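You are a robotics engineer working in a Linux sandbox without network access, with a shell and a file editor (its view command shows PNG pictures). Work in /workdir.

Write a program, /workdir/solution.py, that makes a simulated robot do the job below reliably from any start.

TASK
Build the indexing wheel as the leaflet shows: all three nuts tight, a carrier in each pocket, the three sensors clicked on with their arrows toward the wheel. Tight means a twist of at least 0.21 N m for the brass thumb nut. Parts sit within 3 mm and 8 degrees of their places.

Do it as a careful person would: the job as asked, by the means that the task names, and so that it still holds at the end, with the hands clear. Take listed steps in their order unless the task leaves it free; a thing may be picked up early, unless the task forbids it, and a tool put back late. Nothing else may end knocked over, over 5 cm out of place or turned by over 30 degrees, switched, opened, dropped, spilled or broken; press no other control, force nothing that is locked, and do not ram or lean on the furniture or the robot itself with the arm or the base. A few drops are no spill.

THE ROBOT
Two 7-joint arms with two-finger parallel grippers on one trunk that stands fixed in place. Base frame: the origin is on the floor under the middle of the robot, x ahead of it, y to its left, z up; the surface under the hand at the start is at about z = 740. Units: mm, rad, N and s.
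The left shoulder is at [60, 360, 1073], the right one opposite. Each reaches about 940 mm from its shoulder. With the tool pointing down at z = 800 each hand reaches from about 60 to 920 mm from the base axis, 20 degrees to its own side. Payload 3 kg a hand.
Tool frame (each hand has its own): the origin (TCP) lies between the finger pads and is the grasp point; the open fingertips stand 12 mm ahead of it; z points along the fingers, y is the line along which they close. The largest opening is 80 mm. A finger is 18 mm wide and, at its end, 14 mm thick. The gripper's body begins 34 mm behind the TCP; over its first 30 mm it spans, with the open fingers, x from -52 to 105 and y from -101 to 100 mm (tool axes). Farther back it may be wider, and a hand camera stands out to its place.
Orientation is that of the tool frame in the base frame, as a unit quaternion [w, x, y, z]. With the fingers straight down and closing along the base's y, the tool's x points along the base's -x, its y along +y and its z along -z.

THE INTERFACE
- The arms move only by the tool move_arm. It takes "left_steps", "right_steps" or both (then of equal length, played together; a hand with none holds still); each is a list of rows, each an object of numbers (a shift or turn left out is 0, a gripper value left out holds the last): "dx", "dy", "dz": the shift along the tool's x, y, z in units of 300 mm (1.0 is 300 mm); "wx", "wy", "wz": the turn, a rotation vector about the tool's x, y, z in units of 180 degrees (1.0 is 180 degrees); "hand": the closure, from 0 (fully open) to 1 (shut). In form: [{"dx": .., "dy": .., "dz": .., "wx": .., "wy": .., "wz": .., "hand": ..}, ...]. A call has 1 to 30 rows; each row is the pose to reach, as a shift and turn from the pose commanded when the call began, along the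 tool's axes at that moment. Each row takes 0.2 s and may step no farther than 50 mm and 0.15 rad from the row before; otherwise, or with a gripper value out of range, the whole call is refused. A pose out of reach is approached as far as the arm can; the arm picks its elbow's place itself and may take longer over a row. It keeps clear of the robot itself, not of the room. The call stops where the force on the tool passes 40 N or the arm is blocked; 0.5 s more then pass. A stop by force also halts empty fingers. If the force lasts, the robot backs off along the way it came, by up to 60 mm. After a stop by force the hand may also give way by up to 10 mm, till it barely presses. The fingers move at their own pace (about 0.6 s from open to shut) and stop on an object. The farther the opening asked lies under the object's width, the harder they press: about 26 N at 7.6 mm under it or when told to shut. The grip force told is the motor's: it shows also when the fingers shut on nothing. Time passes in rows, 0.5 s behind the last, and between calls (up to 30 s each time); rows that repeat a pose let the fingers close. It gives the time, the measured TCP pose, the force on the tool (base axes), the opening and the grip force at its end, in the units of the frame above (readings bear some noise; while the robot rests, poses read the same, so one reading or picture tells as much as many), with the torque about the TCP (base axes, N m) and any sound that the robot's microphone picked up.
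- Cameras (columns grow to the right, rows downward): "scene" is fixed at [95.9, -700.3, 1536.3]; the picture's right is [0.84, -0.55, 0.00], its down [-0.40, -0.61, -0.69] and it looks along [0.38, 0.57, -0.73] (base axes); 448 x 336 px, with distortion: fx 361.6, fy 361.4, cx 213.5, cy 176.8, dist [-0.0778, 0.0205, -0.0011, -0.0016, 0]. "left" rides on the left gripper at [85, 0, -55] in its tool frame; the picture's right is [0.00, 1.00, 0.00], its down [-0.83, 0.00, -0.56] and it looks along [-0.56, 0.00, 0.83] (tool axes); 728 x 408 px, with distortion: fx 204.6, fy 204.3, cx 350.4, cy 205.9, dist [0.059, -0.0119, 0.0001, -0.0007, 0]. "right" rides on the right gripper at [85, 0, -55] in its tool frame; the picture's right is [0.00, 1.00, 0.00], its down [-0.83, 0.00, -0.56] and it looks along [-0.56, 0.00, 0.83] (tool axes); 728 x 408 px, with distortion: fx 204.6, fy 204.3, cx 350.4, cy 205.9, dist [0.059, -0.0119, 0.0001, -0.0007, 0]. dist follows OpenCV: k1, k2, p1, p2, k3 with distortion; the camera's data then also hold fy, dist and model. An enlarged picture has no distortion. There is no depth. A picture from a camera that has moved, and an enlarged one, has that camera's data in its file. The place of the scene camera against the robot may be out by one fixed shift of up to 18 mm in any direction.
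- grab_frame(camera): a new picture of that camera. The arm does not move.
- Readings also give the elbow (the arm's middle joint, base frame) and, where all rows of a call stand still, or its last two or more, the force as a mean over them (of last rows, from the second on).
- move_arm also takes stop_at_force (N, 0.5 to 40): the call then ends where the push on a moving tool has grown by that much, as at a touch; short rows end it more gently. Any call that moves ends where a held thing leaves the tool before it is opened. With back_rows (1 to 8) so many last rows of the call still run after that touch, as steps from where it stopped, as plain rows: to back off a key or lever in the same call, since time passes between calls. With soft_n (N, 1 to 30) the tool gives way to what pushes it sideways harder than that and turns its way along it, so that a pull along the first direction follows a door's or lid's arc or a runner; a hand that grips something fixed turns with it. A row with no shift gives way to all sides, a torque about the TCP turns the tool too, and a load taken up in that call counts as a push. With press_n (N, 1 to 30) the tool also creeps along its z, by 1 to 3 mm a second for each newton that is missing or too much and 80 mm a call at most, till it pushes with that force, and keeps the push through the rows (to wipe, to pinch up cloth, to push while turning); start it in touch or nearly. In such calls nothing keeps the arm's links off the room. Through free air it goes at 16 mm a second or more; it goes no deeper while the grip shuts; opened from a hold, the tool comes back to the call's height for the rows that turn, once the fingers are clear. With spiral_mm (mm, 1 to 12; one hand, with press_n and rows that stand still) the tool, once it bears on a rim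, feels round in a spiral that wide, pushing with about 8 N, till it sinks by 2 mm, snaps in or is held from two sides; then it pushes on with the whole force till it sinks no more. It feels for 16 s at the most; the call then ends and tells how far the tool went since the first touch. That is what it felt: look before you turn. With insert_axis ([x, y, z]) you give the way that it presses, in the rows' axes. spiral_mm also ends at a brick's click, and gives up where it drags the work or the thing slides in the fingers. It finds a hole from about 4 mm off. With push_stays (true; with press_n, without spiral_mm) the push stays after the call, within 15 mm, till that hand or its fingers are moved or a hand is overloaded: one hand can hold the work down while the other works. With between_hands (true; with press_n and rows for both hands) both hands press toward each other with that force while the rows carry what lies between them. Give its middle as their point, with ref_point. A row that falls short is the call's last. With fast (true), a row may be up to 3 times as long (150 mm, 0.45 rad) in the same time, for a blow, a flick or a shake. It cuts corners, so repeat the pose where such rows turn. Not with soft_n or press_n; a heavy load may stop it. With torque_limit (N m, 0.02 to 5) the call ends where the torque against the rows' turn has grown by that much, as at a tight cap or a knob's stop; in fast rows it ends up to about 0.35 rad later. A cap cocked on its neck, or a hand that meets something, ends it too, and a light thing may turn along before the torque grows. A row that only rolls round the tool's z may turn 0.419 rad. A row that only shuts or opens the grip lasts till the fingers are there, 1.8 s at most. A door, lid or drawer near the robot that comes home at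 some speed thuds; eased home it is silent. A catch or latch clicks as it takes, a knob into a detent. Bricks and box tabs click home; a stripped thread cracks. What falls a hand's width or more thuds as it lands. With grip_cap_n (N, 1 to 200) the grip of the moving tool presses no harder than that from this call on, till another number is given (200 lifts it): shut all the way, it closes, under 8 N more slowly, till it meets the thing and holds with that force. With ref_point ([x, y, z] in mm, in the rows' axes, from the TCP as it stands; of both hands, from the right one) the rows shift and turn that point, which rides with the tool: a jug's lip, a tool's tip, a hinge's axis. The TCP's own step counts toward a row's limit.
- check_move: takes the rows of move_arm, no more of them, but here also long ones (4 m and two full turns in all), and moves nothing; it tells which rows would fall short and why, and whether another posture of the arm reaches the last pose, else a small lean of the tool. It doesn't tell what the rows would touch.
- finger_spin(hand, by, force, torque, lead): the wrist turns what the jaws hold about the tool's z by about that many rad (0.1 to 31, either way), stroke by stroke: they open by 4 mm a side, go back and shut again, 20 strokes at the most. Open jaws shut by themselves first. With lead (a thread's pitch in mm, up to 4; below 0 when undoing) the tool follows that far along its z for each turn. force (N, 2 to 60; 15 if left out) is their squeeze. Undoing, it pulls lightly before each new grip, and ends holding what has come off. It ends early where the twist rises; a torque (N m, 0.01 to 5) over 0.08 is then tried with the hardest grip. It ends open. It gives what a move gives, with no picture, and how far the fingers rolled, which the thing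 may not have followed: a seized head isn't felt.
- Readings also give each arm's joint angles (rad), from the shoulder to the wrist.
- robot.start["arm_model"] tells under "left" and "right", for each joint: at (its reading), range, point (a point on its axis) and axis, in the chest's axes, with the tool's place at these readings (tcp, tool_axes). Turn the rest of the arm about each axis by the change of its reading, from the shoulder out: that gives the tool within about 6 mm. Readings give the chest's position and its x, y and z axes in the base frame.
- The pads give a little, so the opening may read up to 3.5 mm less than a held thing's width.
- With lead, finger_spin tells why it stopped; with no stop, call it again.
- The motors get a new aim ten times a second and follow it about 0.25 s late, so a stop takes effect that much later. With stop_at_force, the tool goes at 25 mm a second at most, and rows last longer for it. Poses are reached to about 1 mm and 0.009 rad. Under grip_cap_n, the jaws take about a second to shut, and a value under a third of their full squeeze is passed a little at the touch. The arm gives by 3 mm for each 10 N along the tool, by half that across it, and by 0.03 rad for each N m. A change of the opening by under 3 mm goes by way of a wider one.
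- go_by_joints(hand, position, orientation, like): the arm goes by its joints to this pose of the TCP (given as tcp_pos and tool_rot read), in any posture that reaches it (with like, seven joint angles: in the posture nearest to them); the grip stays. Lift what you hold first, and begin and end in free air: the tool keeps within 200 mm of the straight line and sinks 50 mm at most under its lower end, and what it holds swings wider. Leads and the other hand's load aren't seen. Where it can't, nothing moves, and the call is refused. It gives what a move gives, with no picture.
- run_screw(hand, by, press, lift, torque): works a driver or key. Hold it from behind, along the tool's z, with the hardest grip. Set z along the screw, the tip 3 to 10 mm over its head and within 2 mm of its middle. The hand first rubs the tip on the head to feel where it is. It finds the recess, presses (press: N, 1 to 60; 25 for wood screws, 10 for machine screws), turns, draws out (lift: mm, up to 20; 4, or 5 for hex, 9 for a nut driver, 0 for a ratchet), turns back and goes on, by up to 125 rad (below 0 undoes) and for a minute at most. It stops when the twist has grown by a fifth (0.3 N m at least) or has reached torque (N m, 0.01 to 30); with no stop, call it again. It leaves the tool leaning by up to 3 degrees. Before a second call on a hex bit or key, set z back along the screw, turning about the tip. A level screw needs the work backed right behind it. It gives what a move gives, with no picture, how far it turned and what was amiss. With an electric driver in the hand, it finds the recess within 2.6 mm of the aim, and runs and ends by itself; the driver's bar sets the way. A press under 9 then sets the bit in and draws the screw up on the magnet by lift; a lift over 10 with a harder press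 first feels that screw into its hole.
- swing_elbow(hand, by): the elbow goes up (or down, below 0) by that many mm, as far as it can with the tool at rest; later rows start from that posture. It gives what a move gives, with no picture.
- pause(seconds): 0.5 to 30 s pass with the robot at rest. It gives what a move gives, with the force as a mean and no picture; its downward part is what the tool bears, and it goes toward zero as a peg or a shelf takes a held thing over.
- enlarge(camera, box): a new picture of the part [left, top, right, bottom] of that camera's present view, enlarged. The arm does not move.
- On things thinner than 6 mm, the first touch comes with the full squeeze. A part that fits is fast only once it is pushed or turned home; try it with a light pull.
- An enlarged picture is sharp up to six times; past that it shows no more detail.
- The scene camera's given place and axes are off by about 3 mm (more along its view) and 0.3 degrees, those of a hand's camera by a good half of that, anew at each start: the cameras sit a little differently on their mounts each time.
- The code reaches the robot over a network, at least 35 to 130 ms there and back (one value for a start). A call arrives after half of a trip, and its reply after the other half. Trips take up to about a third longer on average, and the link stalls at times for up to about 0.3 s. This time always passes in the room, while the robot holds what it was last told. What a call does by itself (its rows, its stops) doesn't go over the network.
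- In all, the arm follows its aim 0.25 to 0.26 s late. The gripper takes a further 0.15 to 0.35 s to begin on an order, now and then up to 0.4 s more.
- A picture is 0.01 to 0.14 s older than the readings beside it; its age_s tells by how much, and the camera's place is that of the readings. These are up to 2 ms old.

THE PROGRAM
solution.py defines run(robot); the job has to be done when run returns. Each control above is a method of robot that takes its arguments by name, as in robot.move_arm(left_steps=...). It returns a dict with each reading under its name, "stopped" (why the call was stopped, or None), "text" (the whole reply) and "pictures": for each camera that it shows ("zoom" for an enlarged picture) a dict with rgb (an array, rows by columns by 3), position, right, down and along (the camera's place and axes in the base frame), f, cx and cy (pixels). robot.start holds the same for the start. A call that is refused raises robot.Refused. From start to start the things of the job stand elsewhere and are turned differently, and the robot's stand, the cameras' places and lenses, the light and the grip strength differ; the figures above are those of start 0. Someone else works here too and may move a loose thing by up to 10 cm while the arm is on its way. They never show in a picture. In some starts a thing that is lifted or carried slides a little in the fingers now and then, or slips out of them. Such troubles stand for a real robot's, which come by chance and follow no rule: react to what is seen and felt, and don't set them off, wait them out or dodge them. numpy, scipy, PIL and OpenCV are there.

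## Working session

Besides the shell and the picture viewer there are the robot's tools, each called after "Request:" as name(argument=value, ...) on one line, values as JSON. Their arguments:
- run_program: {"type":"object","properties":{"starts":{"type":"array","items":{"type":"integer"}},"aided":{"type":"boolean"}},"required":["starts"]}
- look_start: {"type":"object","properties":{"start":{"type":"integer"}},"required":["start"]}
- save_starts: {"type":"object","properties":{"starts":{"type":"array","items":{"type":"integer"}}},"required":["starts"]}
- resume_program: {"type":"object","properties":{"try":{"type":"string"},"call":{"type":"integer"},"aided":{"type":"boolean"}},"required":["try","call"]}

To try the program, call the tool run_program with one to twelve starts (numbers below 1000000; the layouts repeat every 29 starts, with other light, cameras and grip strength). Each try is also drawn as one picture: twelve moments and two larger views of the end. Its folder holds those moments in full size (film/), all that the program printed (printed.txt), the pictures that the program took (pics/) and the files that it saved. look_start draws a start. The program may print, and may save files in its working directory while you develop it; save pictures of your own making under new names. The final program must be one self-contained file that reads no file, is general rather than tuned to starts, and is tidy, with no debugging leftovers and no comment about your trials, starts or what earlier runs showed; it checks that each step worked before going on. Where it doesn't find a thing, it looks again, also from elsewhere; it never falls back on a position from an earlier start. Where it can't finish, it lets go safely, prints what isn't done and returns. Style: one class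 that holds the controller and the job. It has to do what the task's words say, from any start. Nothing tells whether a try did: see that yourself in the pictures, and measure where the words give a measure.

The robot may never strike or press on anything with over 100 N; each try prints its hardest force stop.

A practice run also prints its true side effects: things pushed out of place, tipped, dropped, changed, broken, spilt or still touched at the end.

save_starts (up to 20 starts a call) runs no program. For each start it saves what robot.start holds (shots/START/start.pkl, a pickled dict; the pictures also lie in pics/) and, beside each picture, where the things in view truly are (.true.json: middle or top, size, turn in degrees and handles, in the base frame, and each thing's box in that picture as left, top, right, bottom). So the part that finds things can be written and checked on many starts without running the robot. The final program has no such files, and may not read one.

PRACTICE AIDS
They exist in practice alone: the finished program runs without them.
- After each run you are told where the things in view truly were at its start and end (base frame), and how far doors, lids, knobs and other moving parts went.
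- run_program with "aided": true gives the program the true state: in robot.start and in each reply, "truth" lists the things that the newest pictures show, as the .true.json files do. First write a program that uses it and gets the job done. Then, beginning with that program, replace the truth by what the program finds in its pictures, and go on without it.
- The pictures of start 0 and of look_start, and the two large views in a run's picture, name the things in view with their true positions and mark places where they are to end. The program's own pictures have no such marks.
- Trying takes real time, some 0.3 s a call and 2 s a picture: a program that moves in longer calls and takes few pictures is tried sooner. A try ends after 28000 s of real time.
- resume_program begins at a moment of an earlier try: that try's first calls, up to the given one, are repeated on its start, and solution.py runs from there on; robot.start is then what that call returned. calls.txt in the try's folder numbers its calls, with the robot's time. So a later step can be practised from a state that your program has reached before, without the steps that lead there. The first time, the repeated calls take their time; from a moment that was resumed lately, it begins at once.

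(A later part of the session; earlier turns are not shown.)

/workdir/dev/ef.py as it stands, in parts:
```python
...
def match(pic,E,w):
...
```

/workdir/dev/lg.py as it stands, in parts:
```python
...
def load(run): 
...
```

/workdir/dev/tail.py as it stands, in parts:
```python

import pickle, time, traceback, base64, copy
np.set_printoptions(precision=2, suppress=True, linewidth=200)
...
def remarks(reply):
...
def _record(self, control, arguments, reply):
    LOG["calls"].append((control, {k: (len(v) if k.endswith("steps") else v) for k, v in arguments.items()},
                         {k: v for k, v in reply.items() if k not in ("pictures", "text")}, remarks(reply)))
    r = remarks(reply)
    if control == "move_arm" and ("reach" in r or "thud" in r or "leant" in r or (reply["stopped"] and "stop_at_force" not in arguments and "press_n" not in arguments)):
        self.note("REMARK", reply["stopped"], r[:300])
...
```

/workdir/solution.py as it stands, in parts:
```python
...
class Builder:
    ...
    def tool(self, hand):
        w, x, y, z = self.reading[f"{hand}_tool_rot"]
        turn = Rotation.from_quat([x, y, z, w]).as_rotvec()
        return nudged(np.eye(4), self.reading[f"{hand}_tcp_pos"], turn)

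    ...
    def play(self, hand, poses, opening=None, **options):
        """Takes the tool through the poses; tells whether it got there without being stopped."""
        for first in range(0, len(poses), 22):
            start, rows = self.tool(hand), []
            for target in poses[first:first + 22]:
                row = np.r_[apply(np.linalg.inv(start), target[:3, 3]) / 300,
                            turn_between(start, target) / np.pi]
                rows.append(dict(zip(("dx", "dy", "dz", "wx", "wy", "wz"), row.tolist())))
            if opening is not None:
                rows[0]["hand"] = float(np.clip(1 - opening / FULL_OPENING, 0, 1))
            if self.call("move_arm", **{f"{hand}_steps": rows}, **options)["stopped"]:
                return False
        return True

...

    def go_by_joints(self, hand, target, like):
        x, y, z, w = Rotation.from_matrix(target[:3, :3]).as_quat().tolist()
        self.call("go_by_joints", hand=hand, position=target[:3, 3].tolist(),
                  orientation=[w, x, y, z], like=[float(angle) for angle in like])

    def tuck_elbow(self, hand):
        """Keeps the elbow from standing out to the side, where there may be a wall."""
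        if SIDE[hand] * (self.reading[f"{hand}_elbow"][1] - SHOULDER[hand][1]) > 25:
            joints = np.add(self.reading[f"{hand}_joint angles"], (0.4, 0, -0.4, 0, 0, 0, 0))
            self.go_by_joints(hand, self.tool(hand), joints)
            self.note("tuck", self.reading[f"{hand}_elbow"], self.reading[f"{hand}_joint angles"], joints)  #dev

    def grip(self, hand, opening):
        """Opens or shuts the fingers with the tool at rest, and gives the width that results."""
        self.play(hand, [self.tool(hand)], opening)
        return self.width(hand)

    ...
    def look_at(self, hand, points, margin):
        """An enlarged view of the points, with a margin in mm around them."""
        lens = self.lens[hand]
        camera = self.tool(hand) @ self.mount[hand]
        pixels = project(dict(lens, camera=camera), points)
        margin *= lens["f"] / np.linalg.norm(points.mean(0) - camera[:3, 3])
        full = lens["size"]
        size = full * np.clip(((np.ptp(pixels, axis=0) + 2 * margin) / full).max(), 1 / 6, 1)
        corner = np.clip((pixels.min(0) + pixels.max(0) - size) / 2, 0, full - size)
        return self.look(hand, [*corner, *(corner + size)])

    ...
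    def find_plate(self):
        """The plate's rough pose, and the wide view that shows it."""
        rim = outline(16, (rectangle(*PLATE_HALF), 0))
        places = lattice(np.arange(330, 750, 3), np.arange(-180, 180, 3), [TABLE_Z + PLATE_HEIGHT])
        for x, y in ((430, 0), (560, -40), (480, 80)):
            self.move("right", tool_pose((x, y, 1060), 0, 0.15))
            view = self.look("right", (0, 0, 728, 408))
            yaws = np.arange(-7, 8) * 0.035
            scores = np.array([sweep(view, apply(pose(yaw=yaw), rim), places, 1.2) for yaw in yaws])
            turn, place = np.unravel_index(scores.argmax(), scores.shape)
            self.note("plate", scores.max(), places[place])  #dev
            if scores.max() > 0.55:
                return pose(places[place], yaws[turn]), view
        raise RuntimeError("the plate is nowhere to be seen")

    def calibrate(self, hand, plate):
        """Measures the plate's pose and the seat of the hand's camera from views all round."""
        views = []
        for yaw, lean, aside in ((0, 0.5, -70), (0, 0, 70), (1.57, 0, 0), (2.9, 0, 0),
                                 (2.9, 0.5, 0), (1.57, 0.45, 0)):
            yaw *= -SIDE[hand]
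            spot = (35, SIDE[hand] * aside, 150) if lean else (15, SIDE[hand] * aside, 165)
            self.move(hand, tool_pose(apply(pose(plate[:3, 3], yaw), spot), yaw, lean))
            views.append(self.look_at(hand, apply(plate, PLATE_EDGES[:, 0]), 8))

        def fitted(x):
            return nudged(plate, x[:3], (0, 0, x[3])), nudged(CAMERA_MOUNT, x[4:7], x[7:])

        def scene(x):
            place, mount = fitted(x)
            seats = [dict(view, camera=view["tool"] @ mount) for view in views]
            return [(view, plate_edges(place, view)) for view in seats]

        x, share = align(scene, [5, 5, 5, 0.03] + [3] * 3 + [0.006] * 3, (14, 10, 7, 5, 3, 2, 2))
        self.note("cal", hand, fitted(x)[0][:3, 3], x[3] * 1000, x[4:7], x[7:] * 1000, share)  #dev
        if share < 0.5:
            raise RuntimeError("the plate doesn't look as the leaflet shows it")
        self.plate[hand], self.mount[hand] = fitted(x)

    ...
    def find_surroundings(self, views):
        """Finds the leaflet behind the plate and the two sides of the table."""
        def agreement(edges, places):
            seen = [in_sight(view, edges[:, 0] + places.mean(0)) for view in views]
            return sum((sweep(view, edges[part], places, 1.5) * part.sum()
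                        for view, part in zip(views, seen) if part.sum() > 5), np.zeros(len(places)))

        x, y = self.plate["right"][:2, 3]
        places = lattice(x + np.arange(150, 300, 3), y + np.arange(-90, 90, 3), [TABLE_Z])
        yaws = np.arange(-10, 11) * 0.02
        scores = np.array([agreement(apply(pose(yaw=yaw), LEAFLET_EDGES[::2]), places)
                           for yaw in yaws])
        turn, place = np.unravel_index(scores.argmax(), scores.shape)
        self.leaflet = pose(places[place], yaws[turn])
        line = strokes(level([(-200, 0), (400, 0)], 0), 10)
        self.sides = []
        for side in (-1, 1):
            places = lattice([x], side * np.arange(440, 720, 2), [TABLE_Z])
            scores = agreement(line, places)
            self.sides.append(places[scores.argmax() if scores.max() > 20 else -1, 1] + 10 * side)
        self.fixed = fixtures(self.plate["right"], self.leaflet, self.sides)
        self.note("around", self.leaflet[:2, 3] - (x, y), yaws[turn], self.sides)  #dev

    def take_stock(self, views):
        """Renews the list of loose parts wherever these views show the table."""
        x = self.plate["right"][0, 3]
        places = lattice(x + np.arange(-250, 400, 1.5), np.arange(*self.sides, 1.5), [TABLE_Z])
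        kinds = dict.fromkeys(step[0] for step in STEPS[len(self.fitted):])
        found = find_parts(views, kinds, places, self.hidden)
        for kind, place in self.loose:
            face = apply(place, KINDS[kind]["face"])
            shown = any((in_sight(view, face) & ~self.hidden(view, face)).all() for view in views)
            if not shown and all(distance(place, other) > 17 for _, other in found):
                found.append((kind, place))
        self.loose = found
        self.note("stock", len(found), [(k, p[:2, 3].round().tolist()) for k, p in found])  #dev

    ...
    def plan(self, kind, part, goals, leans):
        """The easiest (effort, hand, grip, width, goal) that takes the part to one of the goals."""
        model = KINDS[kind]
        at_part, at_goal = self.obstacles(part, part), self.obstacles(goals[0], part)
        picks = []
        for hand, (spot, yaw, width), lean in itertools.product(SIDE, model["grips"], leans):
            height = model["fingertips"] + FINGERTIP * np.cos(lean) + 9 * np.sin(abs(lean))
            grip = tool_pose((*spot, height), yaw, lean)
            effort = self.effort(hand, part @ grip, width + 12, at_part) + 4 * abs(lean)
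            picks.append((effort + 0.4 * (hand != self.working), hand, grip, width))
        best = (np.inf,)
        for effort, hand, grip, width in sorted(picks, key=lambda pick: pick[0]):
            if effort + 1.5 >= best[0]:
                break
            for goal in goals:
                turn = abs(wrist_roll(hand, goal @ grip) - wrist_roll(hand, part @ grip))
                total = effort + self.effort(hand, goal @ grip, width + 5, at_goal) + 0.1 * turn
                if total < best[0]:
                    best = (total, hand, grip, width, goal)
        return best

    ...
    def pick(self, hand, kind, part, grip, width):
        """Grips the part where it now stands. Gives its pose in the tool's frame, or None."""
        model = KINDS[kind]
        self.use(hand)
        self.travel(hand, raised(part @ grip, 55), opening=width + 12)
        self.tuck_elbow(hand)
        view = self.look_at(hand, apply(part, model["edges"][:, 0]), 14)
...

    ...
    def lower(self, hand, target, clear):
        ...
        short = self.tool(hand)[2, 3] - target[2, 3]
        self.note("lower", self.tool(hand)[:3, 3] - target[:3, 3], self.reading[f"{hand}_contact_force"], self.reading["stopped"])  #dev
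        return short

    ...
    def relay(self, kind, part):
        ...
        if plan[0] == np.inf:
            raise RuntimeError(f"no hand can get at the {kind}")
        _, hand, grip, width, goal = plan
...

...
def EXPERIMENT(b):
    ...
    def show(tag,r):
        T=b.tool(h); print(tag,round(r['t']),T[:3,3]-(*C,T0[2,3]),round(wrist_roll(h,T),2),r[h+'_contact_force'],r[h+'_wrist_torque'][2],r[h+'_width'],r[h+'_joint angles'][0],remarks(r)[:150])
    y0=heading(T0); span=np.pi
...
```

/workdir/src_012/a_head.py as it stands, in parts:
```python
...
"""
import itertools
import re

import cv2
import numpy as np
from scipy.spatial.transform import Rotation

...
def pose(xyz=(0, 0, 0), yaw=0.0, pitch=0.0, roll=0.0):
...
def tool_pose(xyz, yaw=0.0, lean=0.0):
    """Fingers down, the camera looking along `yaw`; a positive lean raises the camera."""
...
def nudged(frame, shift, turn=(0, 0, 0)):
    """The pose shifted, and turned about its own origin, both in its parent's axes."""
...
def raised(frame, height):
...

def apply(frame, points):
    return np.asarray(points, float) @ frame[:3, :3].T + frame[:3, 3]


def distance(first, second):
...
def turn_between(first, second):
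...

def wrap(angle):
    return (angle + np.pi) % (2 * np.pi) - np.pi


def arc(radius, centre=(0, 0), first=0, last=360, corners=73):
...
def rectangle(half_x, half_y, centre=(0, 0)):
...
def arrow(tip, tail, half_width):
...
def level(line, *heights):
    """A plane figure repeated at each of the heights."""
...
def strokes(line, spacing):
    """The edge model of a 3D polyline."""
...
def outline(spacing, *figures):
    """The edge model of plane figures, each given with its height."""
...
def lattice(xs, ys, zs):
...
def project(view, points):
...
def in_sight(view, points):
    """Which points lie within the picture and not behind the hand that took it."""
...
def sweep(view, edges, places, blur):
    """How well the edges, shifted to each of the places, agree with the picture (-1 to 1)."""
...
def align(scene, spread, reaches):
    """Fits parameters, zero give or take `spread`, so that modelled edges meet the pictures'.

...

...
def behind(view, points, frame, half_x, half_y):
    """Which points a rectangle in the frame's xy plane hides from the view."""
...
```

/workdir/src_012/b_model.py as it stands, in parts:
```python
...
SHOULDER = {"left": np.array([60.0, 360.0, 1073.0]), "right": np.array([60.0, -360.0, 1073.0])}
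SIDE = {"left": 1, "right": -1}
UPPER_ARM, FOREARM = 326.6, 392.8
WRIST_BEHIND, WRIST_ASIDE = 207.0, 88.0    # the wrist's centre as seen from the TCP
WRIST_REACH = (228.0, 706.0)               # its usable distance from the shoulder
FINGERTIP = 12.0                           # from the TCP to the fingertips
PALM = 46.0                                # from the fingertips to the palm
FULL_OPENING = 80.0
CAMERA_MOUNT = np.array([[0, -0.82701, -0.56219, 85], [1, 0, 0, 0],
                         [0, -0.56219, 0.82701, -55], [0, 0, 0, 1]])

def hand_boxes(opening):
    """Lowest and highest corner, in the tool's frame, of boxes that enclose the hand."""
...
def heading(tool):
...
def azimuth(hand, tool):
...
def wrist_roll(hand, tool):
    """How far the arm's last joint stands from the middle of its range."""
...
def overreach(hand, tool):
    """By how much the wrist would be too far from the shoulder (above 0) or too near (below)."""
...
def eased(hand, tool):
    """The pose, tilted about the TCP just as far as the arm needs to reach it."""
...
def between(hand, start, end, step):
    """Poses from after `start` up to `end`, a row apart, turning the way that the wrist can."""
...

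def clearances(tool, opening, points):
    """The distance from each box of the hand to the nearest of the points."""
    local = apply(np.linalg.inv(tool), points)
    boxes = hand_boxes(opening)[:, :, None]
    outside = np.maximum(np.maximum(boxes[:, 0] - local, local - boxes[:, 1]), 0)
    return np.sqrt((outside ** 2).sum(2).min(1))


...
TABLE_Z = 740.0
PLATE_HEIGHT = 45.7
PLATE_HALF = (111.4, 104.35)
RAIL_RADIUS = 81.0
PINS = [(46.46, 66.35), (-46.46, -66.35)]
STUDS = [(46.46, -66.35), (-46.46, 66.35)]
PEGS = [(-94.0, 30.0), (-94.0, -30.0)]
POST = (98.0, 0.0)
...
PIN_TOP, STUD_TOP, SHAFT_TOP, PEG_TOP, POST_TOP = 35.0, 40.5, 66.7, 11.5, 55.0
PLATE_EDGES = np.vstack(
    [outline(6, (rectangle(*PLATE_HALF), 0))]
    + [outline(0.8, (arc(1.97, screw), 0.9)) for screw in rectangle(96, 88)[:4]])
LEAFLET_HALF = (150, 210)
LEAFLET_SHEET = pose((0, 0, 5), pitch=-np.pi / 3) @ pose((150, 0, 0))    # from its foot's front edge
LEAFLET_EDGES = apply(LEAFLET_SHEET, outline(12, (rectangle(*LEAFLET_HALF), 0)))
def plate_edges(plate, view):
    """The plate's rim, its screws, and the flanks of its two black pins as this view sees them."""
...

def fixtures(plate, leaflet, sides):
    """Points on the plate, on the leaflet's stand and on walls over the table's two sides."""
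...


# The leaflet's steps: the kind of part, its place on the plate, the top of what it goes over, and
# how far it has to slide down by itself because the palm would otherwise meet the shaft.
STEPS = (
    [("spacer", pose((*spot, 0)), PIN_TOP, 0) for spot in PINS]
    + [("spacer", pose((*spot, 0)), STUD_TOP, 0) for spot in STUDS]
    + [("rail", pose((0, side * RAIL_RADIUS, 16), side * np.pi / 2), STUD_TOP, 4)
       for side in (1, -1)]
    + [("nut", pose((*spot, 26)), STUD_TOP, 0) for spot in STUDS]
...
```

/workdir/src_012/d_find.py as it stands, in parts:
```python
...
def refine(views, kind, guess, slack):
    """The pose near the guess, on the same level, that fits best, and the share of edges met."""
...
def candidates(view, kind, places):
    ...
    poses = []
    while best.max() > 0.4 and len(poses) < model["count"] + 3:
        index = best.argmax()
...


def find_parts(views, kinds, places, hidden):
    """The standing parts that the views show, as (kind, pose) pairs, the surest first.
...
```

Request:
resume_program(try="012_start3", call=201)

```text
start 3: the program ran to its end; ended at 404 s after 80 calls; force stops 0; side effects: none; picture: runs/016_start3/film.png
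truly, at the start (base frame, mm): white spacer middle [421.0, -364.0, 748.0], turned 116.0 degrees; white spacer middle [305.0, 175.0, 748.0], turned -16.0 degrees; white spacer middle [441.0, -236.0, 748.0], turned 141.0 degrees; white spacer middle [300.0, 112.0, 748.0], turned 164.0 degrees; curved guide rail middle [429.0, -166.0, 745.0], turned 67.0 degrees; curved guide rail middle [403.0, 228.0, 745.0], turned 120.0 degrees; green thrust ring middle [334.0, 13.0, 745.0], turned 117.0 degrees; purple star wheel middle [593.0, 223.0, 748.0], turned -75.0 degrees; purple star wheel middle [376.0, 384.0, 748.0], turned 61.0 degrees; steel clamp collar middle [563.0, 388.0, 744.0], turned 110.0 degrees; white test carrier middle [301.0, -260.0, 763.0], turned -159.0 degrees; white test carrier middle [698.0, -289.0, 763.0], turned -139.0 degrees; white test carrier middle [376.0, -270.0, 763.0], turned 12.0 degrees; white test carrier middle [552.0, -239.0, 763.0], turned -19.0 degrees; brass thumb nut middle [299.0, -185.0, 748.0], turned 37.0 degrees; brass thumb nut middle [511.0, 377.0, 748.0], turned -170.0 degrees
truly, at the end (base frame, mm): white spacer middle [546.0, -46.0, 794.0], turned 130.0 degrees; white spacer middle [547.0, 86.0, 794.0], turned 44.0 degrees; white spacer middle [455.0, 86.0, 794.0], turned 172.0 degrees; white spacer middle [454.0, -46.0, 794.0], turned 163.0 degrees; curved guide rail middle [499.0, -54.0, 807.0], turned -90.0 degrees; curved guide rail middle [501.0, 93.0, 807.0], turned 90.0 degrees; green thrust ring middle [334.0, 13.0, 745.0], turned 117.0 degrees; purple star wheel middle [593.0, 223.0, 748.0], turned -75.0 degrees; purple star wheel middle [376.0, 384.0, 748.0], turned 61.0 degrees; steel clamp collar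 middle [563.0, 388.0, 744.0], turned 110.0 degrees; white test carrier middle [301.0, -260.0, 763.0], turned -159.0 degrees; white test carrier middle [698.0, -289.0, 763.0], turned -139.0 degrees; white test carrier middle [376.0, -270.0, 763.0], turned 12.0 degrees; brass thumb nut middle [546.0, -47.0, 820.0], turned -2.0 degrees; brass thumb nut middle [511.0, 377.0, 748.0], turned -170.0 degrees; brass thumb nut middle [663.0, 408.0, 748.0], turned -161.0 degrees
0 [-0.06 -0.25  0.  ] 29.3 300 [-0.36 -0.35 -0.6 ] 1.61 [0.7, 0.7, 0.5] -0.04 29.3 1.094 
1 [ 0.14 -0.45 -0.9 ] 29.3 308 [-0.66 -0.15 -1.6 ] 1.61 [-2.3, -1.0, 0.0] 0.01 29.3 1.105 
2 [ 0.24 -0.65 -0.7 ] 29.4 316 [-0.66 -0.15 -1.5 ] 1.62 [-3.4, -3.2, 1.1] -0.01 29.4 1.096 
3 [ 0.44 -0.65 -2.2 ] 29.1 324 [-0.66 -0.25 -2.7 ] 1.62 [-4.2, -2.6, 1.0] -0.01 29.1 1.086 
4 [ 0.24 -0.25 -2.3 ] 29.2 332 [-0.36 -0.35 -2.7 ] 1.62 [-2.0, 0.0, -0.5] -0.04 29.2 1.082 
5 [ 0.24 -0.65 -3.8 ] 29.3 340 [-0.46 -0.25 -4.2 ] 1.62 [-2.7, -3.1, 0.3] -0.08 29.3 1.073 
6 [-0.46 -0.35 -4.3 ] 29.2 347 [ 0.24 -0.65 -4.6 ] 1.62 [-0.2, -2.5, -0.3] 0.01 29.2 1.077 
7 [-0.96 -0.25 -3.7 ] 29.4 355 [ 0.44 -0.75 -4.5 ] 1.62 [3.4, -1.4, -0.1] -0.02 29.4 1.089 
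8 [-0.16 -0.35 -4.9 ] 29.1 363 [ 0.04 -0.65 -5.7 ] 1.61 [-0.3, -3.0, 1.0] -0.04 29.1 1.086 
9 [ 0.14 -0.65 -5.6 ] 28.9 370 [-0.26 -0.55 -6.3 ] 1.62 [-0.2, -3.1, -0.1] -0.03 28.9 1.073 
10 [-0.56 -0.65 -6.3 ] 28.8 378 [ 0.14 -0.55 -6.8 ] 1.62 [0.4, 0.3, -0.7] 0.01 28.8 1.072 
11 [ 0.24 -0.75 -6.8 ] 29.6 385 [-0.56 -0.65 -7.5 ] 1.61 [-0.9, -3.4, 0.2] 0.11 29.6 1.082 
12 [ 0.74 -0.85 -7.6 ] 27.2 392 [-0.66  0.05 -7.7 ] -0.68 [0.1, 0.1, 0.3] -0.24 27.2 0.653 stopped in row 3 (right hand): the torque grew by the amount asked; the commanded pose is now the measured one
[0.46, 0.6, 0.68, 0.68, 0.44, 0.46, 0.41, 0.39, 0.32, 0.23, 0.23]
end 401 [-0.06  0.25 -7.9 ] -0.15 [-0.8, -0.6, -0.3] 0.23 29.1 0.742 
plate [ 0.15 -0.75 -2.55] 0.8907103825136612
fitted 6 sim 404 real 148 ['#6REMARK']
```

```bash
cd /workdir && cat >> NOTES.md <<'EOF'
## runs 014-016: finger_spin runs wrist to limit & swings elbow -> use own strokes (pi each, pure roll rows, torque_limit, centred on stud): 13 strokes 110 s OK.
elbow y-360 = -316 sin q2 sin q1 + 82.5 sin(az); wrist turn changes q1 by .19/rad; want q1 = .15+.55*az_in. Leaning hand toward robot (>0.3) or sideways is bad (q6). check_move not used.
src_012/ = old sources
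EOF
python3 - <<'EOF'
import re
p='/workdir/src/a_head.py'; s=open(p).read()
s=s.replace("import itertools\nimport re\n","import itertools\n")
s=s.replace('''def apply(frame, points):''','''def placed(frame, x, y):
    return nudged(frame, (x - frame[0, 3], y - frame[1, 3], 0))


def apply(frame, points):''')
s=s.replace('''def wrap(angle):''','''def angle_between(first, second):
    return np.linalg.norm(turn_between(first, second))


def wrap(angle):''')
open(p,'w').write(s)

p='/workdir/src/b_model.py'; s=open(p).read()
s=s.replace("UPPER_ARM, FOREARM = 326.6, 392.8\n","").replace("PALM = 46.0                                # from the fingertips to the palm\n","")
s=s.replace('''def clearances(tool, opening, points):
    """The distance from each box of the hand to the nearest of the points."""
    local = apply(np.linalg.inv(tool), points)
    boxes = hand_boxes(opening)[:, :, None]
    outside = np.maximum(np.maximum(boxes[:, 0] - local, local - boxes[:, 1]), 0)
    return np.sqrt((outside ** 2).sum(2).min(1))
''','''def route(hand, start, corners, step):
    """Poses within reach, a row apart, along straight lines through the corners."""
    poses = [start]
    for first, second in zip((start, *corners), corners):
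        if second is corners[-1] or not np.allclose(first, second, atol=0.01):
            for target in between(hand, first, second, step):
                target = eased(hand, target)
                sharp = angle_between(poses[-1], target) > 0.135
                poses += between(hand, poses[-1], target, step) if sharp else [target]
    return poses[1:]


def overlook(hand, x, y):
    """A pose, comfortable for the arm, from which the camera sees the table around a spot."""
    ray = (max(x, 300), np.clip(y, -330, 330)) - SHOULDER[hand][:2]
    ray *= np.clip(np.linalg.norm(ray), 370, 700) / np.linalg.norm(ray)
    return tool_pose((*(SHOULDER[hand][:2] + ray), OVERHEAD), 0, 0.3)


def clearances(tool, opening, points):
    """The distance from each box of the hand to the nearest of the points."""
    local = apply(np.linalg.inv(tool), points)
    local = local[(local[:, 2] < FINGERTIP + 15) & (abs(local[:, :2]).max(1) < 125)]
    boxes = hand_boxes(opening)[:, :, None]
    outside = np.maximum(np.maximum(boxes[:, 0] - local, local - boxes[:, 1]), 0)
    return np.sqrt((outside ** 2).sum(2).min(1, initial=np.inf))


def effort(hand, tool, opening, obstacles):
    """How awkward a pose is for the arm and how near it comes to things; inf if it won't do."""
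    roll = abs(wrist_roll(hand, tool))
    outward, sideways, _ = -tool[:3, 2] @ pose(yaw=azimuth(hand, tool))[:3, :3]
    if roll > 2.5 or outward < -0.31 or abs(sideways) > 0.31:
        return np.inf
    lowest = tool[2, 3] + (hand_boxes(opening) * tool[2, :3]).min(1).sum(1).min()
    if lowest < TABLE_Z + 1 or overreach(hand, tool) or overreach(hand, raised(tool, 12)):
        return np.inf
    gaps = clearances(tool, opening, obstacles)
    if gaps.min() < 1.2:
        return np.inf
    radius = np.linalg.norm(tool[:2, 3] - SHOULDER[hand][:2])
    return (6 * (np.maximum(0, 1 - gaps / 15) ** 2).sum() + 0.1 * roll ** 2 + radius / 250
            + 4 * abs(outward) + 8 * abs(sideways))
''')
s=s.replace("FULL_OPENING = 80.0\n","FULL_OPENING = 80.0\nOVERHEAD = 1030.0                          # at this height the hand clears all on the table\n")
s=s.replace("PLATE_HEIGHT = 45.7\n","PLATE_Z = TABLE_Z + 45.7\n")
a=s.index("def fixtures("); e=s.index("# The leaflet's steps")
s=s[:a]+'''def surface(prisms):
    """Points on upright prisms, each given as its plane figure, its bottom and its top."""
    return np.vstack([outline(3, (figure, z))[:, 0]
                      for figure, bottom, top in prisms for z in np.arange(top, bottom - 1, -15)])


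PLATE_SURFACE = surface(
    [(arc(4, spot), 0, PIN_TOP) for spot in PINS] + [(arc(4, spot), 0, STUD_TOP) for spot in STUDS]
    + [(arc(4, spot), 0, PEG_TOP) for spot in PEGS]
    + [(arc(4), 40, SHAFT_TOP), (rectangle(7, 7), 0, 40), (rectangle(8, 10, POST), 0, 45),
       (rectangle(3, 6, POST), 45, POST_TOP), (rectangle(*PLATE_HALF), -30, 0)])


def surroundings(leaflet, sides):
    """Points on the leaflet's stand, on walls over the table's sides and on the arms' columns."""
    sheet = apply(LEAFLET_SHEET, lattice(np.arange(-150, 151, 10), np.arange(-210, 211, 10), [0]))
    flanks = lattice(np.arange(0, 191, 10), (-210, 210), np.arange(5, 266, 15))
    flanks = flanks[flanks[:, 2] <= 5 + np.sqrt(3) * flanks[:, 0]]
    heights = TABLE_Z + np.arange(0, 320, 20)
    walls = lattice(np.arange(100, 1000, 15), list(sides.values()), heights)
    columns = [level(arc(100, shoulder[:2], corners=41), *heights) for shoulder in SHOULDER.values()]
    return np.vstack([apply(leaflet, np.vstack([sheet, flanks])), walls, *columns])


PITCH = 1.25          # of the threads
TIGHT = 0.26          # N m; the task's 0.21 with a margin for the wrist's noise

'''+s[e:]
open(p,'w').write(s)
EOF
cat > src/c_kinds.py <<'EOF'


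def quartered(figure):
    return [apply(pose(yaw=k * np.pi / 2), level(figure, 0))[:, :2] for k in range(4)]


def round_kind(radius, bore, height, tone, fingertips, corners=73, **particulars):
    rim = arc(radius, corners=corners)
    return dict(dict(
        tone=tone, height=height, fingertips=fingertips, period=0,
        edges=np.vstack([outline(radius / 6, (rim, height)), outline(bore / 4, (arc(bore), height))]),
        face=level(arc((radius + bore) / 2, corners=9), height),
        prisms=[(rim, 0, height)],
        grips=[((0, 0), yaw, 2 * radius) for yaw in range(0, 360, 15)]), **particulars)


def sensor_kind(half_x, half_y, mark, tone):
    rim = rectangle(half_x, half_y)
    return dict(
        tone=tone, height=32, fingertips=16, period=360,
        edges=np.vstack([outline(half_y / 4, (rim, 31.8)), outline(1.5, (mark, 32.1))]),
        face=strokes(level(rectangle(half_x - 2, half_y - 2), 32), half_y)[:, 0],
        prisms=[(rim, 0, 32)],
        grips=[((0, 0), 90 * k, 2 * (half_y, half_x)[k % 2]) for k in range(4)])


def rail_kind():
    centre = (-RAIL_RADIUS, 0)
    holes = arc(RAIL_RADIUS, centre, -35, 35, 2)
    rim = np.vstack([arc(RAIL_RADIUS + 10.95, centre, -35, 35), arc(10.85, holes[1], 35, 215),
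                     arc(RAIL_RADIUS - 11, centre, 35, -35), arc(10.85, holes[0], 145, 325)])
    spots = zip(arc(RAIL_RADIUS, centre, -24, 24, 5), range(-24, 25, 12))
    return dict(
        tone="dark", height=10, fingertips=3, period=360,
        edges=np.vstack([outline(4, (rim, 10))] + [outline(2, (arc(4.68, h), 10)) for h in holes]),
        face=level(arc(RAIL_RADIUS, centre, -27, 27, 9), 10),
        prisms=[(rim, 0, 10)],
        grips=[(spot, angle + yaw, 22) for spot, angle in spots for yaw in (-90, 90)])


def wheel_kind():
    tooth, pocket = arc(58, first=22, last=68), arc(21.35, (48, 0), 282, 78)
    disc = np.vstack(quartered(np.vstack([pocket, tooth])))
    return dict(
        tone="purple", height=17, fingertips=8, period=90,
        edges=np.vstack([outline(5, (disc, 5)), outline(1.8, (rectangle(7.3, 7.3), 17))]),
        face=level(np.vstack(quartered(np.array([(22, 22), (34, 34)]))), 5),
        prisms=[(disc, 0, 5), (arc(16), 5, 17)],
        grips=[((0, 0), yaw, 32) for yaw in range(0, 360, 15)])


# Per kind of part: its colour, its height, the height at which the fingertips hold it, the turn in
# degrees after which it looks the same (0 if round), the edges and some spots of its top face,
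# the prisms that make it up, and its grips (spot, yaw in degrees, width).
KINDS = {
    "spacer": round_kind(8.96, 4.65, 16, "plain", 2.5),
    "rail": rail_kind(),
    "nut": round_kind(15, 4.4, 16, "brass", 4, corners=13, period=30,
                      prisms=[(arc(8), 0, 5), (arc(15, corners=13), 5, 16)],
                      grips=[((0, 0), yaw, 29) for yaw in range(15, 360, 30)]),
    "ring": round_kind(16.9, 10.4, 10, "green", 2),
    "wheel": wheel_kind(),
    "collar": round_kind(13.95, 4.65, 8, "plain", 1.5),
    "carrier": round_kind(15.9, 8.6, 45.9, "plain", 34.5,
                          prisms=[(arc(19), 0, 20), (arc(16), 20, 46)]),
    "sensor": sensor_kind(10.7, 8.9, arrow(8.25, -5.35, 6.33), "orange"),
    "scanner": sensor_kind(12.7, 19.9, arrow(9, -6, 9), "dark"),
}
SURFACES = {kind: surface(model["prisms"]) for kind, model in KINDS.items()}


def top_grips(kind, leans=(0,), off_centre=0):
    """The (tool's pose in the part's frame, width) of each way to grip a standing part."""
    model = KINDS[kind]
    return [(tool_pose((*spot, model["fingertips"] + FINGERTIP * np.cos(lean) + 9 * np.sin(abs(lean))),
                       np.radians(yaw), lean), width)
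            for (spot, yaw, width), lean in itertools.product(model["grips"], leans)
            if np.linalg.norm(spot) < off_centre + 1]
EOF
python3 - <<'EOF'
p='/workdir/src/d_find.py'; s=open(p).read()
s=s.replace('len(poses) < model["count"] + 3','len(poses) < 3 + sum(step[0] == kind for step in STEPS)')
s+='''

def match_plate(view, guess, span, spin):
    """The plate's pose within `span` mm and `spin` rad of the guess, and the share of edges met."""
    rim = apply(guess, outline(16, (rectangle(*PLATE_HALF), 0))) - guess[:3, 3]
    shifts = np.arange(-span, span + 1, 3 if span > 10 else 1)
    places = guess[:3, 3] + lattice(shifts, shifts, [0])
    yaws = np.linspace(-spin, spin, 15)
    scores = np.array([sweep(view, apply(pose(yaw=yaw), rim), places, 1.2) for yaw in yaws])
    turn, place = np.unravel_index(scores.argmax(), scores.shape)
    rough = nudged(placed(guess, *places[place, :2]), (0, 0, 0), (0, 0, yaws[turn]))

    def shifted(x):
        return nudged(rough, (x[0], x[1], 0), (0, 0, x[2]))

    x, share = align(lambda x: [(view, apply(shifted(x), PLATE_EDGES))], (2, 2, 0.02), (4, 3, 2, 1.5))
    return shifted(x), share


def match_hold(view, kind, guess):
    """The held part's pose in the tool's frame, allowing for a slide, and the share of edges met."""
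    edges = KINDS[kind]["edges"]
    scale = view["f"] / 100
    reaches = np.geomspace(2 * scale, 1.5 + scale / 6, 6)
    spins = (0, -0.1, 0.1) if KINDS[kind]["period"] > 30 else (0,)
    spread = (1, 0.3, 1, 0.01, 0.03, 0.02 if KINDS[kind]["period"] else 1e-6)
    best, to_beat = (guess, 0), 0
    for slide, tilt, spin in itertools.product((0, 2.5, 5, -2.5), (0, -0.12, 0.12), spins):
        start = nudged(np.eye(4), (0, 0, slide), (0, tilt, spin)) @ guess
        x, share = align(lambda x: [(view, apply(view["tool"] @ nudged(start, x[:3], x[3:]), edges))],
                         spread, reaches)
        if share > to_beat:
            best, to_beat = (nudged(start, x[:3], x[3:]), share), share + 0.05
        if to_beat > 0.87:
            break
    return best
'''
open(p,'w').write(s)
EOF
cat > src/e_builder.py <<'EOF'


# ---------------------------------------------------------------- the controller and the job

class Builder:
    """A RuntimeError ends one attempt at a step; a LookupError ends the job."""

    def __init__(self, robot):
        self.robot = robot
        self.reading = dict(robot.start)
        self.lens = {hand: dict(f=picture["f"], centre=(picture["cx"], picture["cy"]),
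                                size=np.array(picture["rgb"].shape[1::-1]))
                     for hand, picture in robot.start["pictures"].items()}
        self.mount = dict.fromkeys(SIDE, CAMERA_MOUNT)
        self.hand = "left"         # the hand at work; the other one waits out of the way
        self.aim = self.tool()     # its commanded pose, which no reading gives exactly
        self.held = None           # the kind of part that it holds
        self.hold = None           # that part's pose in the tool's frame
        self.squint = np.zeros(3)  # by how much the camera misjudges that pose
        self.plate = None
        self.leaflet = None
        self.sides = {}            # y of the table's left and right edge
        self.loose = []            # (kind, pose) of the parts that lie about
        self.fitted = []           # (kind, pose in the plate's frame) of those that are on
        self.trail = []            # spots where the part last handled may be
        self.tried = []            # (hand, tool's pose) of this step's grasps so far

    # ------------------------------------------------------------------------------ moving

    def call(self, control, **arguments):
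        reply = getattr(self.robot, control)(**arguments)
        self.reading.update(reply)
        self.record(control, arguments, reply)  #dev
        return reply

    def read(self, name):
        return np.array(self.reading[f"{self.hand}_{name}"])

    def tool(self):
        turn = Rotation.from_quat(np.roll(self.read("tool_rot"), -1)).as_rotvec()
        return nudged(np.eye(4), self.read("tcp_pos"), turn)

    def follow(self, target):
        """Renews the commanded pose after a move, weighing the target against the reading."""
        tool = self.tool()
        if distance(tool, target) > 2 or angle_between(tool, target) > 0.025:
            self.aim = tool
        elif np.linalg.norm(self.read("contact_force")) > 2.5:
            self.aim = target
        else:
            trust = min(1, 0.25 + distance(self.aim, target) / 500)
            self.aim = (nudged(target, trust * (tool[:3, 3] - target[:3, 3]))
                        @ nudged(np.eye(4), (0, 0, 0), 0.15 * turn_between(target, tool)))

    def play(self, poses, opening=None, **options):
        """Takes the tool through the poses; tells whether it got there without being stopped."""
        for first in range(0, len(poses), 22):
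            rows = []
            for target in poses[first:first + 22]:
                row = np.r_[apply(np.linalg.inv(self.aim), target[:3, 3]) / 300,
                            turn_between(self.aim, target) / np.pi]
                rows.append(dict(zip(("dx", "dy", "dz", "wx", "wy", "wz"), row.round(7).tolist())))
            if opening is not None:
                rows[0]["hand"] = float(np.clip(1 - opening / FULL_OPENING, 0, 1))
            stopped = self.call("move_arm", **{f"{self.hand}_steps": rows}, **options)["stopped"]
            self.follow(self.tool() if stopped or "press_n" in options else target)
            if self.held and (self.read("width") < 5 or "left the tool" in str(stopped)):
                kind, self.held = self.held, None
                self.trail = [(self.trail[0] + self.aim[:2, 3]) / 2, self.aim[:2, 3], self.trail[0]]
                raise RuntimeError(f"the {kind} slipped out of the fingers")
            if stopped:
                return False
        return True

    def move(self, *corners, step=45, opening=None):
        """Moves along straight lines through free air."""
        if not self.play(route(self.hand, self.aim, corners, step), opening):
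            raise RuntimeError("the arm was stopped on its way")

    def feel(self, target, step, force):
        """Moves slowly and stops at a touch; tells whether it reached the target."""
        return (self.play(route(self.hand, self.aim, [target], step), stop_at_force=force)
                and distance(self.tool(), target) < 2.5)

    def roll(self, angle, **options):
        """Turns the tool about its own axis; tells whether it turned all the way."""
        angles = np.linspace(0, angle, 2 + int(abs(angle) / 0.4))[1:]
        return self.play([self.aim @ pose(yaw=yaw) for yaw in angles], **options)

    def grip(self, opening):
        """Opens or shuts the fingers with the tool at rest, and gives the width that results."""
        self.play([self.aim], opening)
        return self.read("width")

    def go_by_joints(self, target, like):
        self.call("go_by_joints", hand=self.hand, position=target[:3, 3].tolist(),
                  orientation=np.roll(Rotation.from_matrix(target[:3, :3]).as_quat(), 1).tolist(),
                  like=[float(angle) for angle in like])
        self.aim = self.tool()

    def settle_elbow(self):
        """Swings the elbow, with the tool at rest, so that it doesn't stand out to the side."""
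        wanted = 0.15 - 0.55 * SIDE[self.hand] * azimuth(self.hand, self.aim)
        for _ in range(3):
            joints = self.read("joint angles")
            swing = np.clip(1.2 * (wanted - joints[0]), -0.6, 0.6)
            if abs(swing) < 0.18:
                return
            self.go_by_joints(self.aim, joints + (swing, 0, -swing, 0, 0, 0, 0))
            self.note("settle", wanted, joints[:3], self.read("joint angles")[:3], self.read("elbow")[1])  #dev

    def roomy(self, tool):
        """The nearest pose at this height where the hand can turn clear of leaflet and walls."""
        return placed(tool, min(tool[0, 3], self.leaflet[0, 3] - 70 + (tool[2, 3] - 890) / 2),
                      np.clip(tool[1, 3], self.sides["right"] + 160, self.sides["left"] - 160))

    def travel(self, target, opening=None):
        """Goes up, across and down; where a wall may be near, minding the elbow on the way."""
        height = PLATE_Z + 88 + max(FINGERTIP, self.hold[2, 3] if self.held else 0)
        start, end = (raised(tool, max(0, height - tool[2, 3])) for tool in (self.aim, target))
        corners, side, last = [start, self.roomy(start)], SIDE[self.hand], self.roomy(end)
        if side * target[1, 3] > 130 and side * self.sides[self.hand] < 620:
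            for stage in ([placed(end, *self.plate[:2, 3])],
                          [placed(end, last[0, 3], np.clip(last[1, 3], -300, 300))], [last, end]):
                self.move(*corners, *stage, opening=opening)
                self.settle_elbow()
                corners = []
            self.move(target)
        else:
            self.move(*corners, last, end, target, opening=opening)
        tool = self.tool()
        if distance(tool, target) > 5 or angle_between(tool, eased(self.hand, target)) > 0.06:
            raise RuntimeError("the arm fell short of its goal")

    def withdraw(self):
        self.move(raised(self.aim, max(0, PLATE_Z + 105 - self.aim[2, 3])), step=20)

    def rise(self):
        """Lifts the empty hand, without turning it, to where it clears everything."""
        x, y, z = self.aim[:3, 3]
        above = overlook(self.hand, x, y)
        high = raised(self.aim, max(0, OVERHEAD + 30 - z))
        self.move(placed(high, above[0, 3], y), placed(high, *above[:2, 3]))

    def park(self):
        self.rise()
        self.go_by_joints(tool_pose((660, SIDE[self.hand] * 350, 1220)), (0, 0.14, 0, 1.5, 0, 1.5, 0))

    def use(self, hand):
        if hand != self.hand:
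            self.park()
            self.hand = hand
            self.aim = self.tool()

    # ----------------------------------------------------------------------------- looking

    def look(self, box=None):
        """An undistorted view of a part of the hand camera's picture, or of all of it."""
        box = [int(side) for side in box or (0, 0, *self.lens[self.hand]["size"])]
        self.call("pause", seconds=0.5)
        picture = self.call("enlarge", camera=self.hand, box=box)["pictures"]["zoom"]
        tool = self.tool()
        view = dict(camera=tool @ self.mount[self.hand], tool=tool, opening=self.read("width"),
                    f=picture["f"], centre=np.array([picture["cx"], picture["cy"]]),
                    log=cv2.GaussianBlur(np.log(picture["rgb"] + np.float32(25)), (0, 0), 0.7))
        self.record_view(self.hand, view)  #dev
        return view

    def look_at(self, points, margin):
        """An enlarged view of the points, with a margin in mm around them."""
        lens = self.lens[self.hand]
        camera = self.tool() @ self.mount[self.hand]
        pixels = project(dict(lens, camera=camera), points)
        margin *= lens["f"] / np.linalg.norm(points.mean(0) - camera[:3, 3])
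        full = lens["size"]
        size = full * np.clip(((np.ptp(pixels, axis=0) + 2 * margin) / full).max(), 1 / 6, 1)
        corner = np.clip((pixels.min(0) + pixels.max(0) - size) / 2, 0, full - size)
        return self.look([*corner, *(corner + size)])

    def look_at_part(self, kind, place, margin):
        return self.look_at(apply(place, KINDS[kind]["edges"][:, 0]), margin)

    def hidden(self, view, points):
        return (behind(view, points, self.plate, *PLATE_HALF)
                | behind(view, points, self.leaflet @ LEAFLET_SHEET, *LEAFLET_HALF))

    def find_plate(self):
        """Finds the plate roughly, and gives the wide view that shows it."""
        for x, y in ((430, 0), (560, -40), (480, 80)):
            self.move(tool_pose((x, y, OVERHEAD + 30), 0, 0.15))
            view = self.look()
            self.plate, share = match_plate(view, pose((x + 100, y, PLATE_Z)), 200, 0.25)
            self.note("plate", share, self.plate[:2, 3])  #dev
            if share > 0.5:
                return view
        raise LookupError("the plate is nowhere to be seen")

    def check_plate(self):
        """Measures the plate anew, since it stands loose; gives how far it has moved."""
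        view = self.look()
        found, share = match_plate(view, self.plate, 5, 0.05)
        if share < 0.55:
            found, share = max((found, share), match_plate(view, self.plate, 120, 0.3),
                               key=lambda match: match[1])
        moved = np.linalg.norm(apply(found - self.plate, level(PINS + STUDS, 0)), axis=1).max()
        self.note("replate", found[:2, 3] - self.plate[:2, 3], turn_between(self.plate, found)[2] * 1000, share, moved, keep=self.plate)  #dev
        if share < 0.45 or moved < 0.8:
            return 0
        self.plate = found
        return moved

    def calibrate(self):
        """Measures the plate's pose and the seat of the hand's camera from views all round."""
        views, side = [], SIDE[self.hand]
        for yaw, lean, aside in ((0, 0.5, -70), (0, 0, 70), (1.57, 0, 0), (2.9, 0, 0),
                                 (2.9, 0.5, 0), (1.57, 0.45, 0)):
            spot = (35, side * aside, 150) if lean else (15, side * aside, 165)
            self.move(pose(self.plate[:3, 3], -side * yaw) @ tool_pose(spot, 0, lean))
            views.append(self.look_at(apply(self.plate, PLATE_EDGES[:, 0]), 8))

        def fitted(x):
            return nudged(self.plate, (*x[:2], 0), (0, 0, x[2])), nudged(CAMERA_MOUNT, x[3:6], x[6:])

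        def scene(x):
            plate, mount = fitted(x)
            seats = [dict(view, camera=view["tool"] @ mount) for view in views]
            return [(view, plate_edges(plate, view)) for view in seats]

        x, share = align(scene, [5, 5, 0.03] + [3] * 3 + [0.006] * 3, (14, 10, 7, 5, 3, 2, 2))
        self.note("cal", self.hand, fitted(x)[0][:2, 3], fitted(x)[0][1, 0] * 1000, x[3:6], x[6:] * 1000, share)  #dev
        if share < 0.5:
            raise LookupError("the plate doesn't look as the leaflet shows it")
        self.plate, self.mount[self.hand] = fitted(x)

    def scan(self):
        """Views from above of the working hand's half of the table."""
        lanes = {"right": ((-140, 0), (-90, -250), (60, -270), (220, -290), (330, -310)),
                 "left": ((190, 0), (290, 290), (160, 270), (10, 240), (-130, 180))}[self.hand]
        self.rise()
        views = []
        for lane in lanes:
            self.move(overlook(self.hand, *(self.plate[:2, 3] + lane)), opening=FULL_OPENING)
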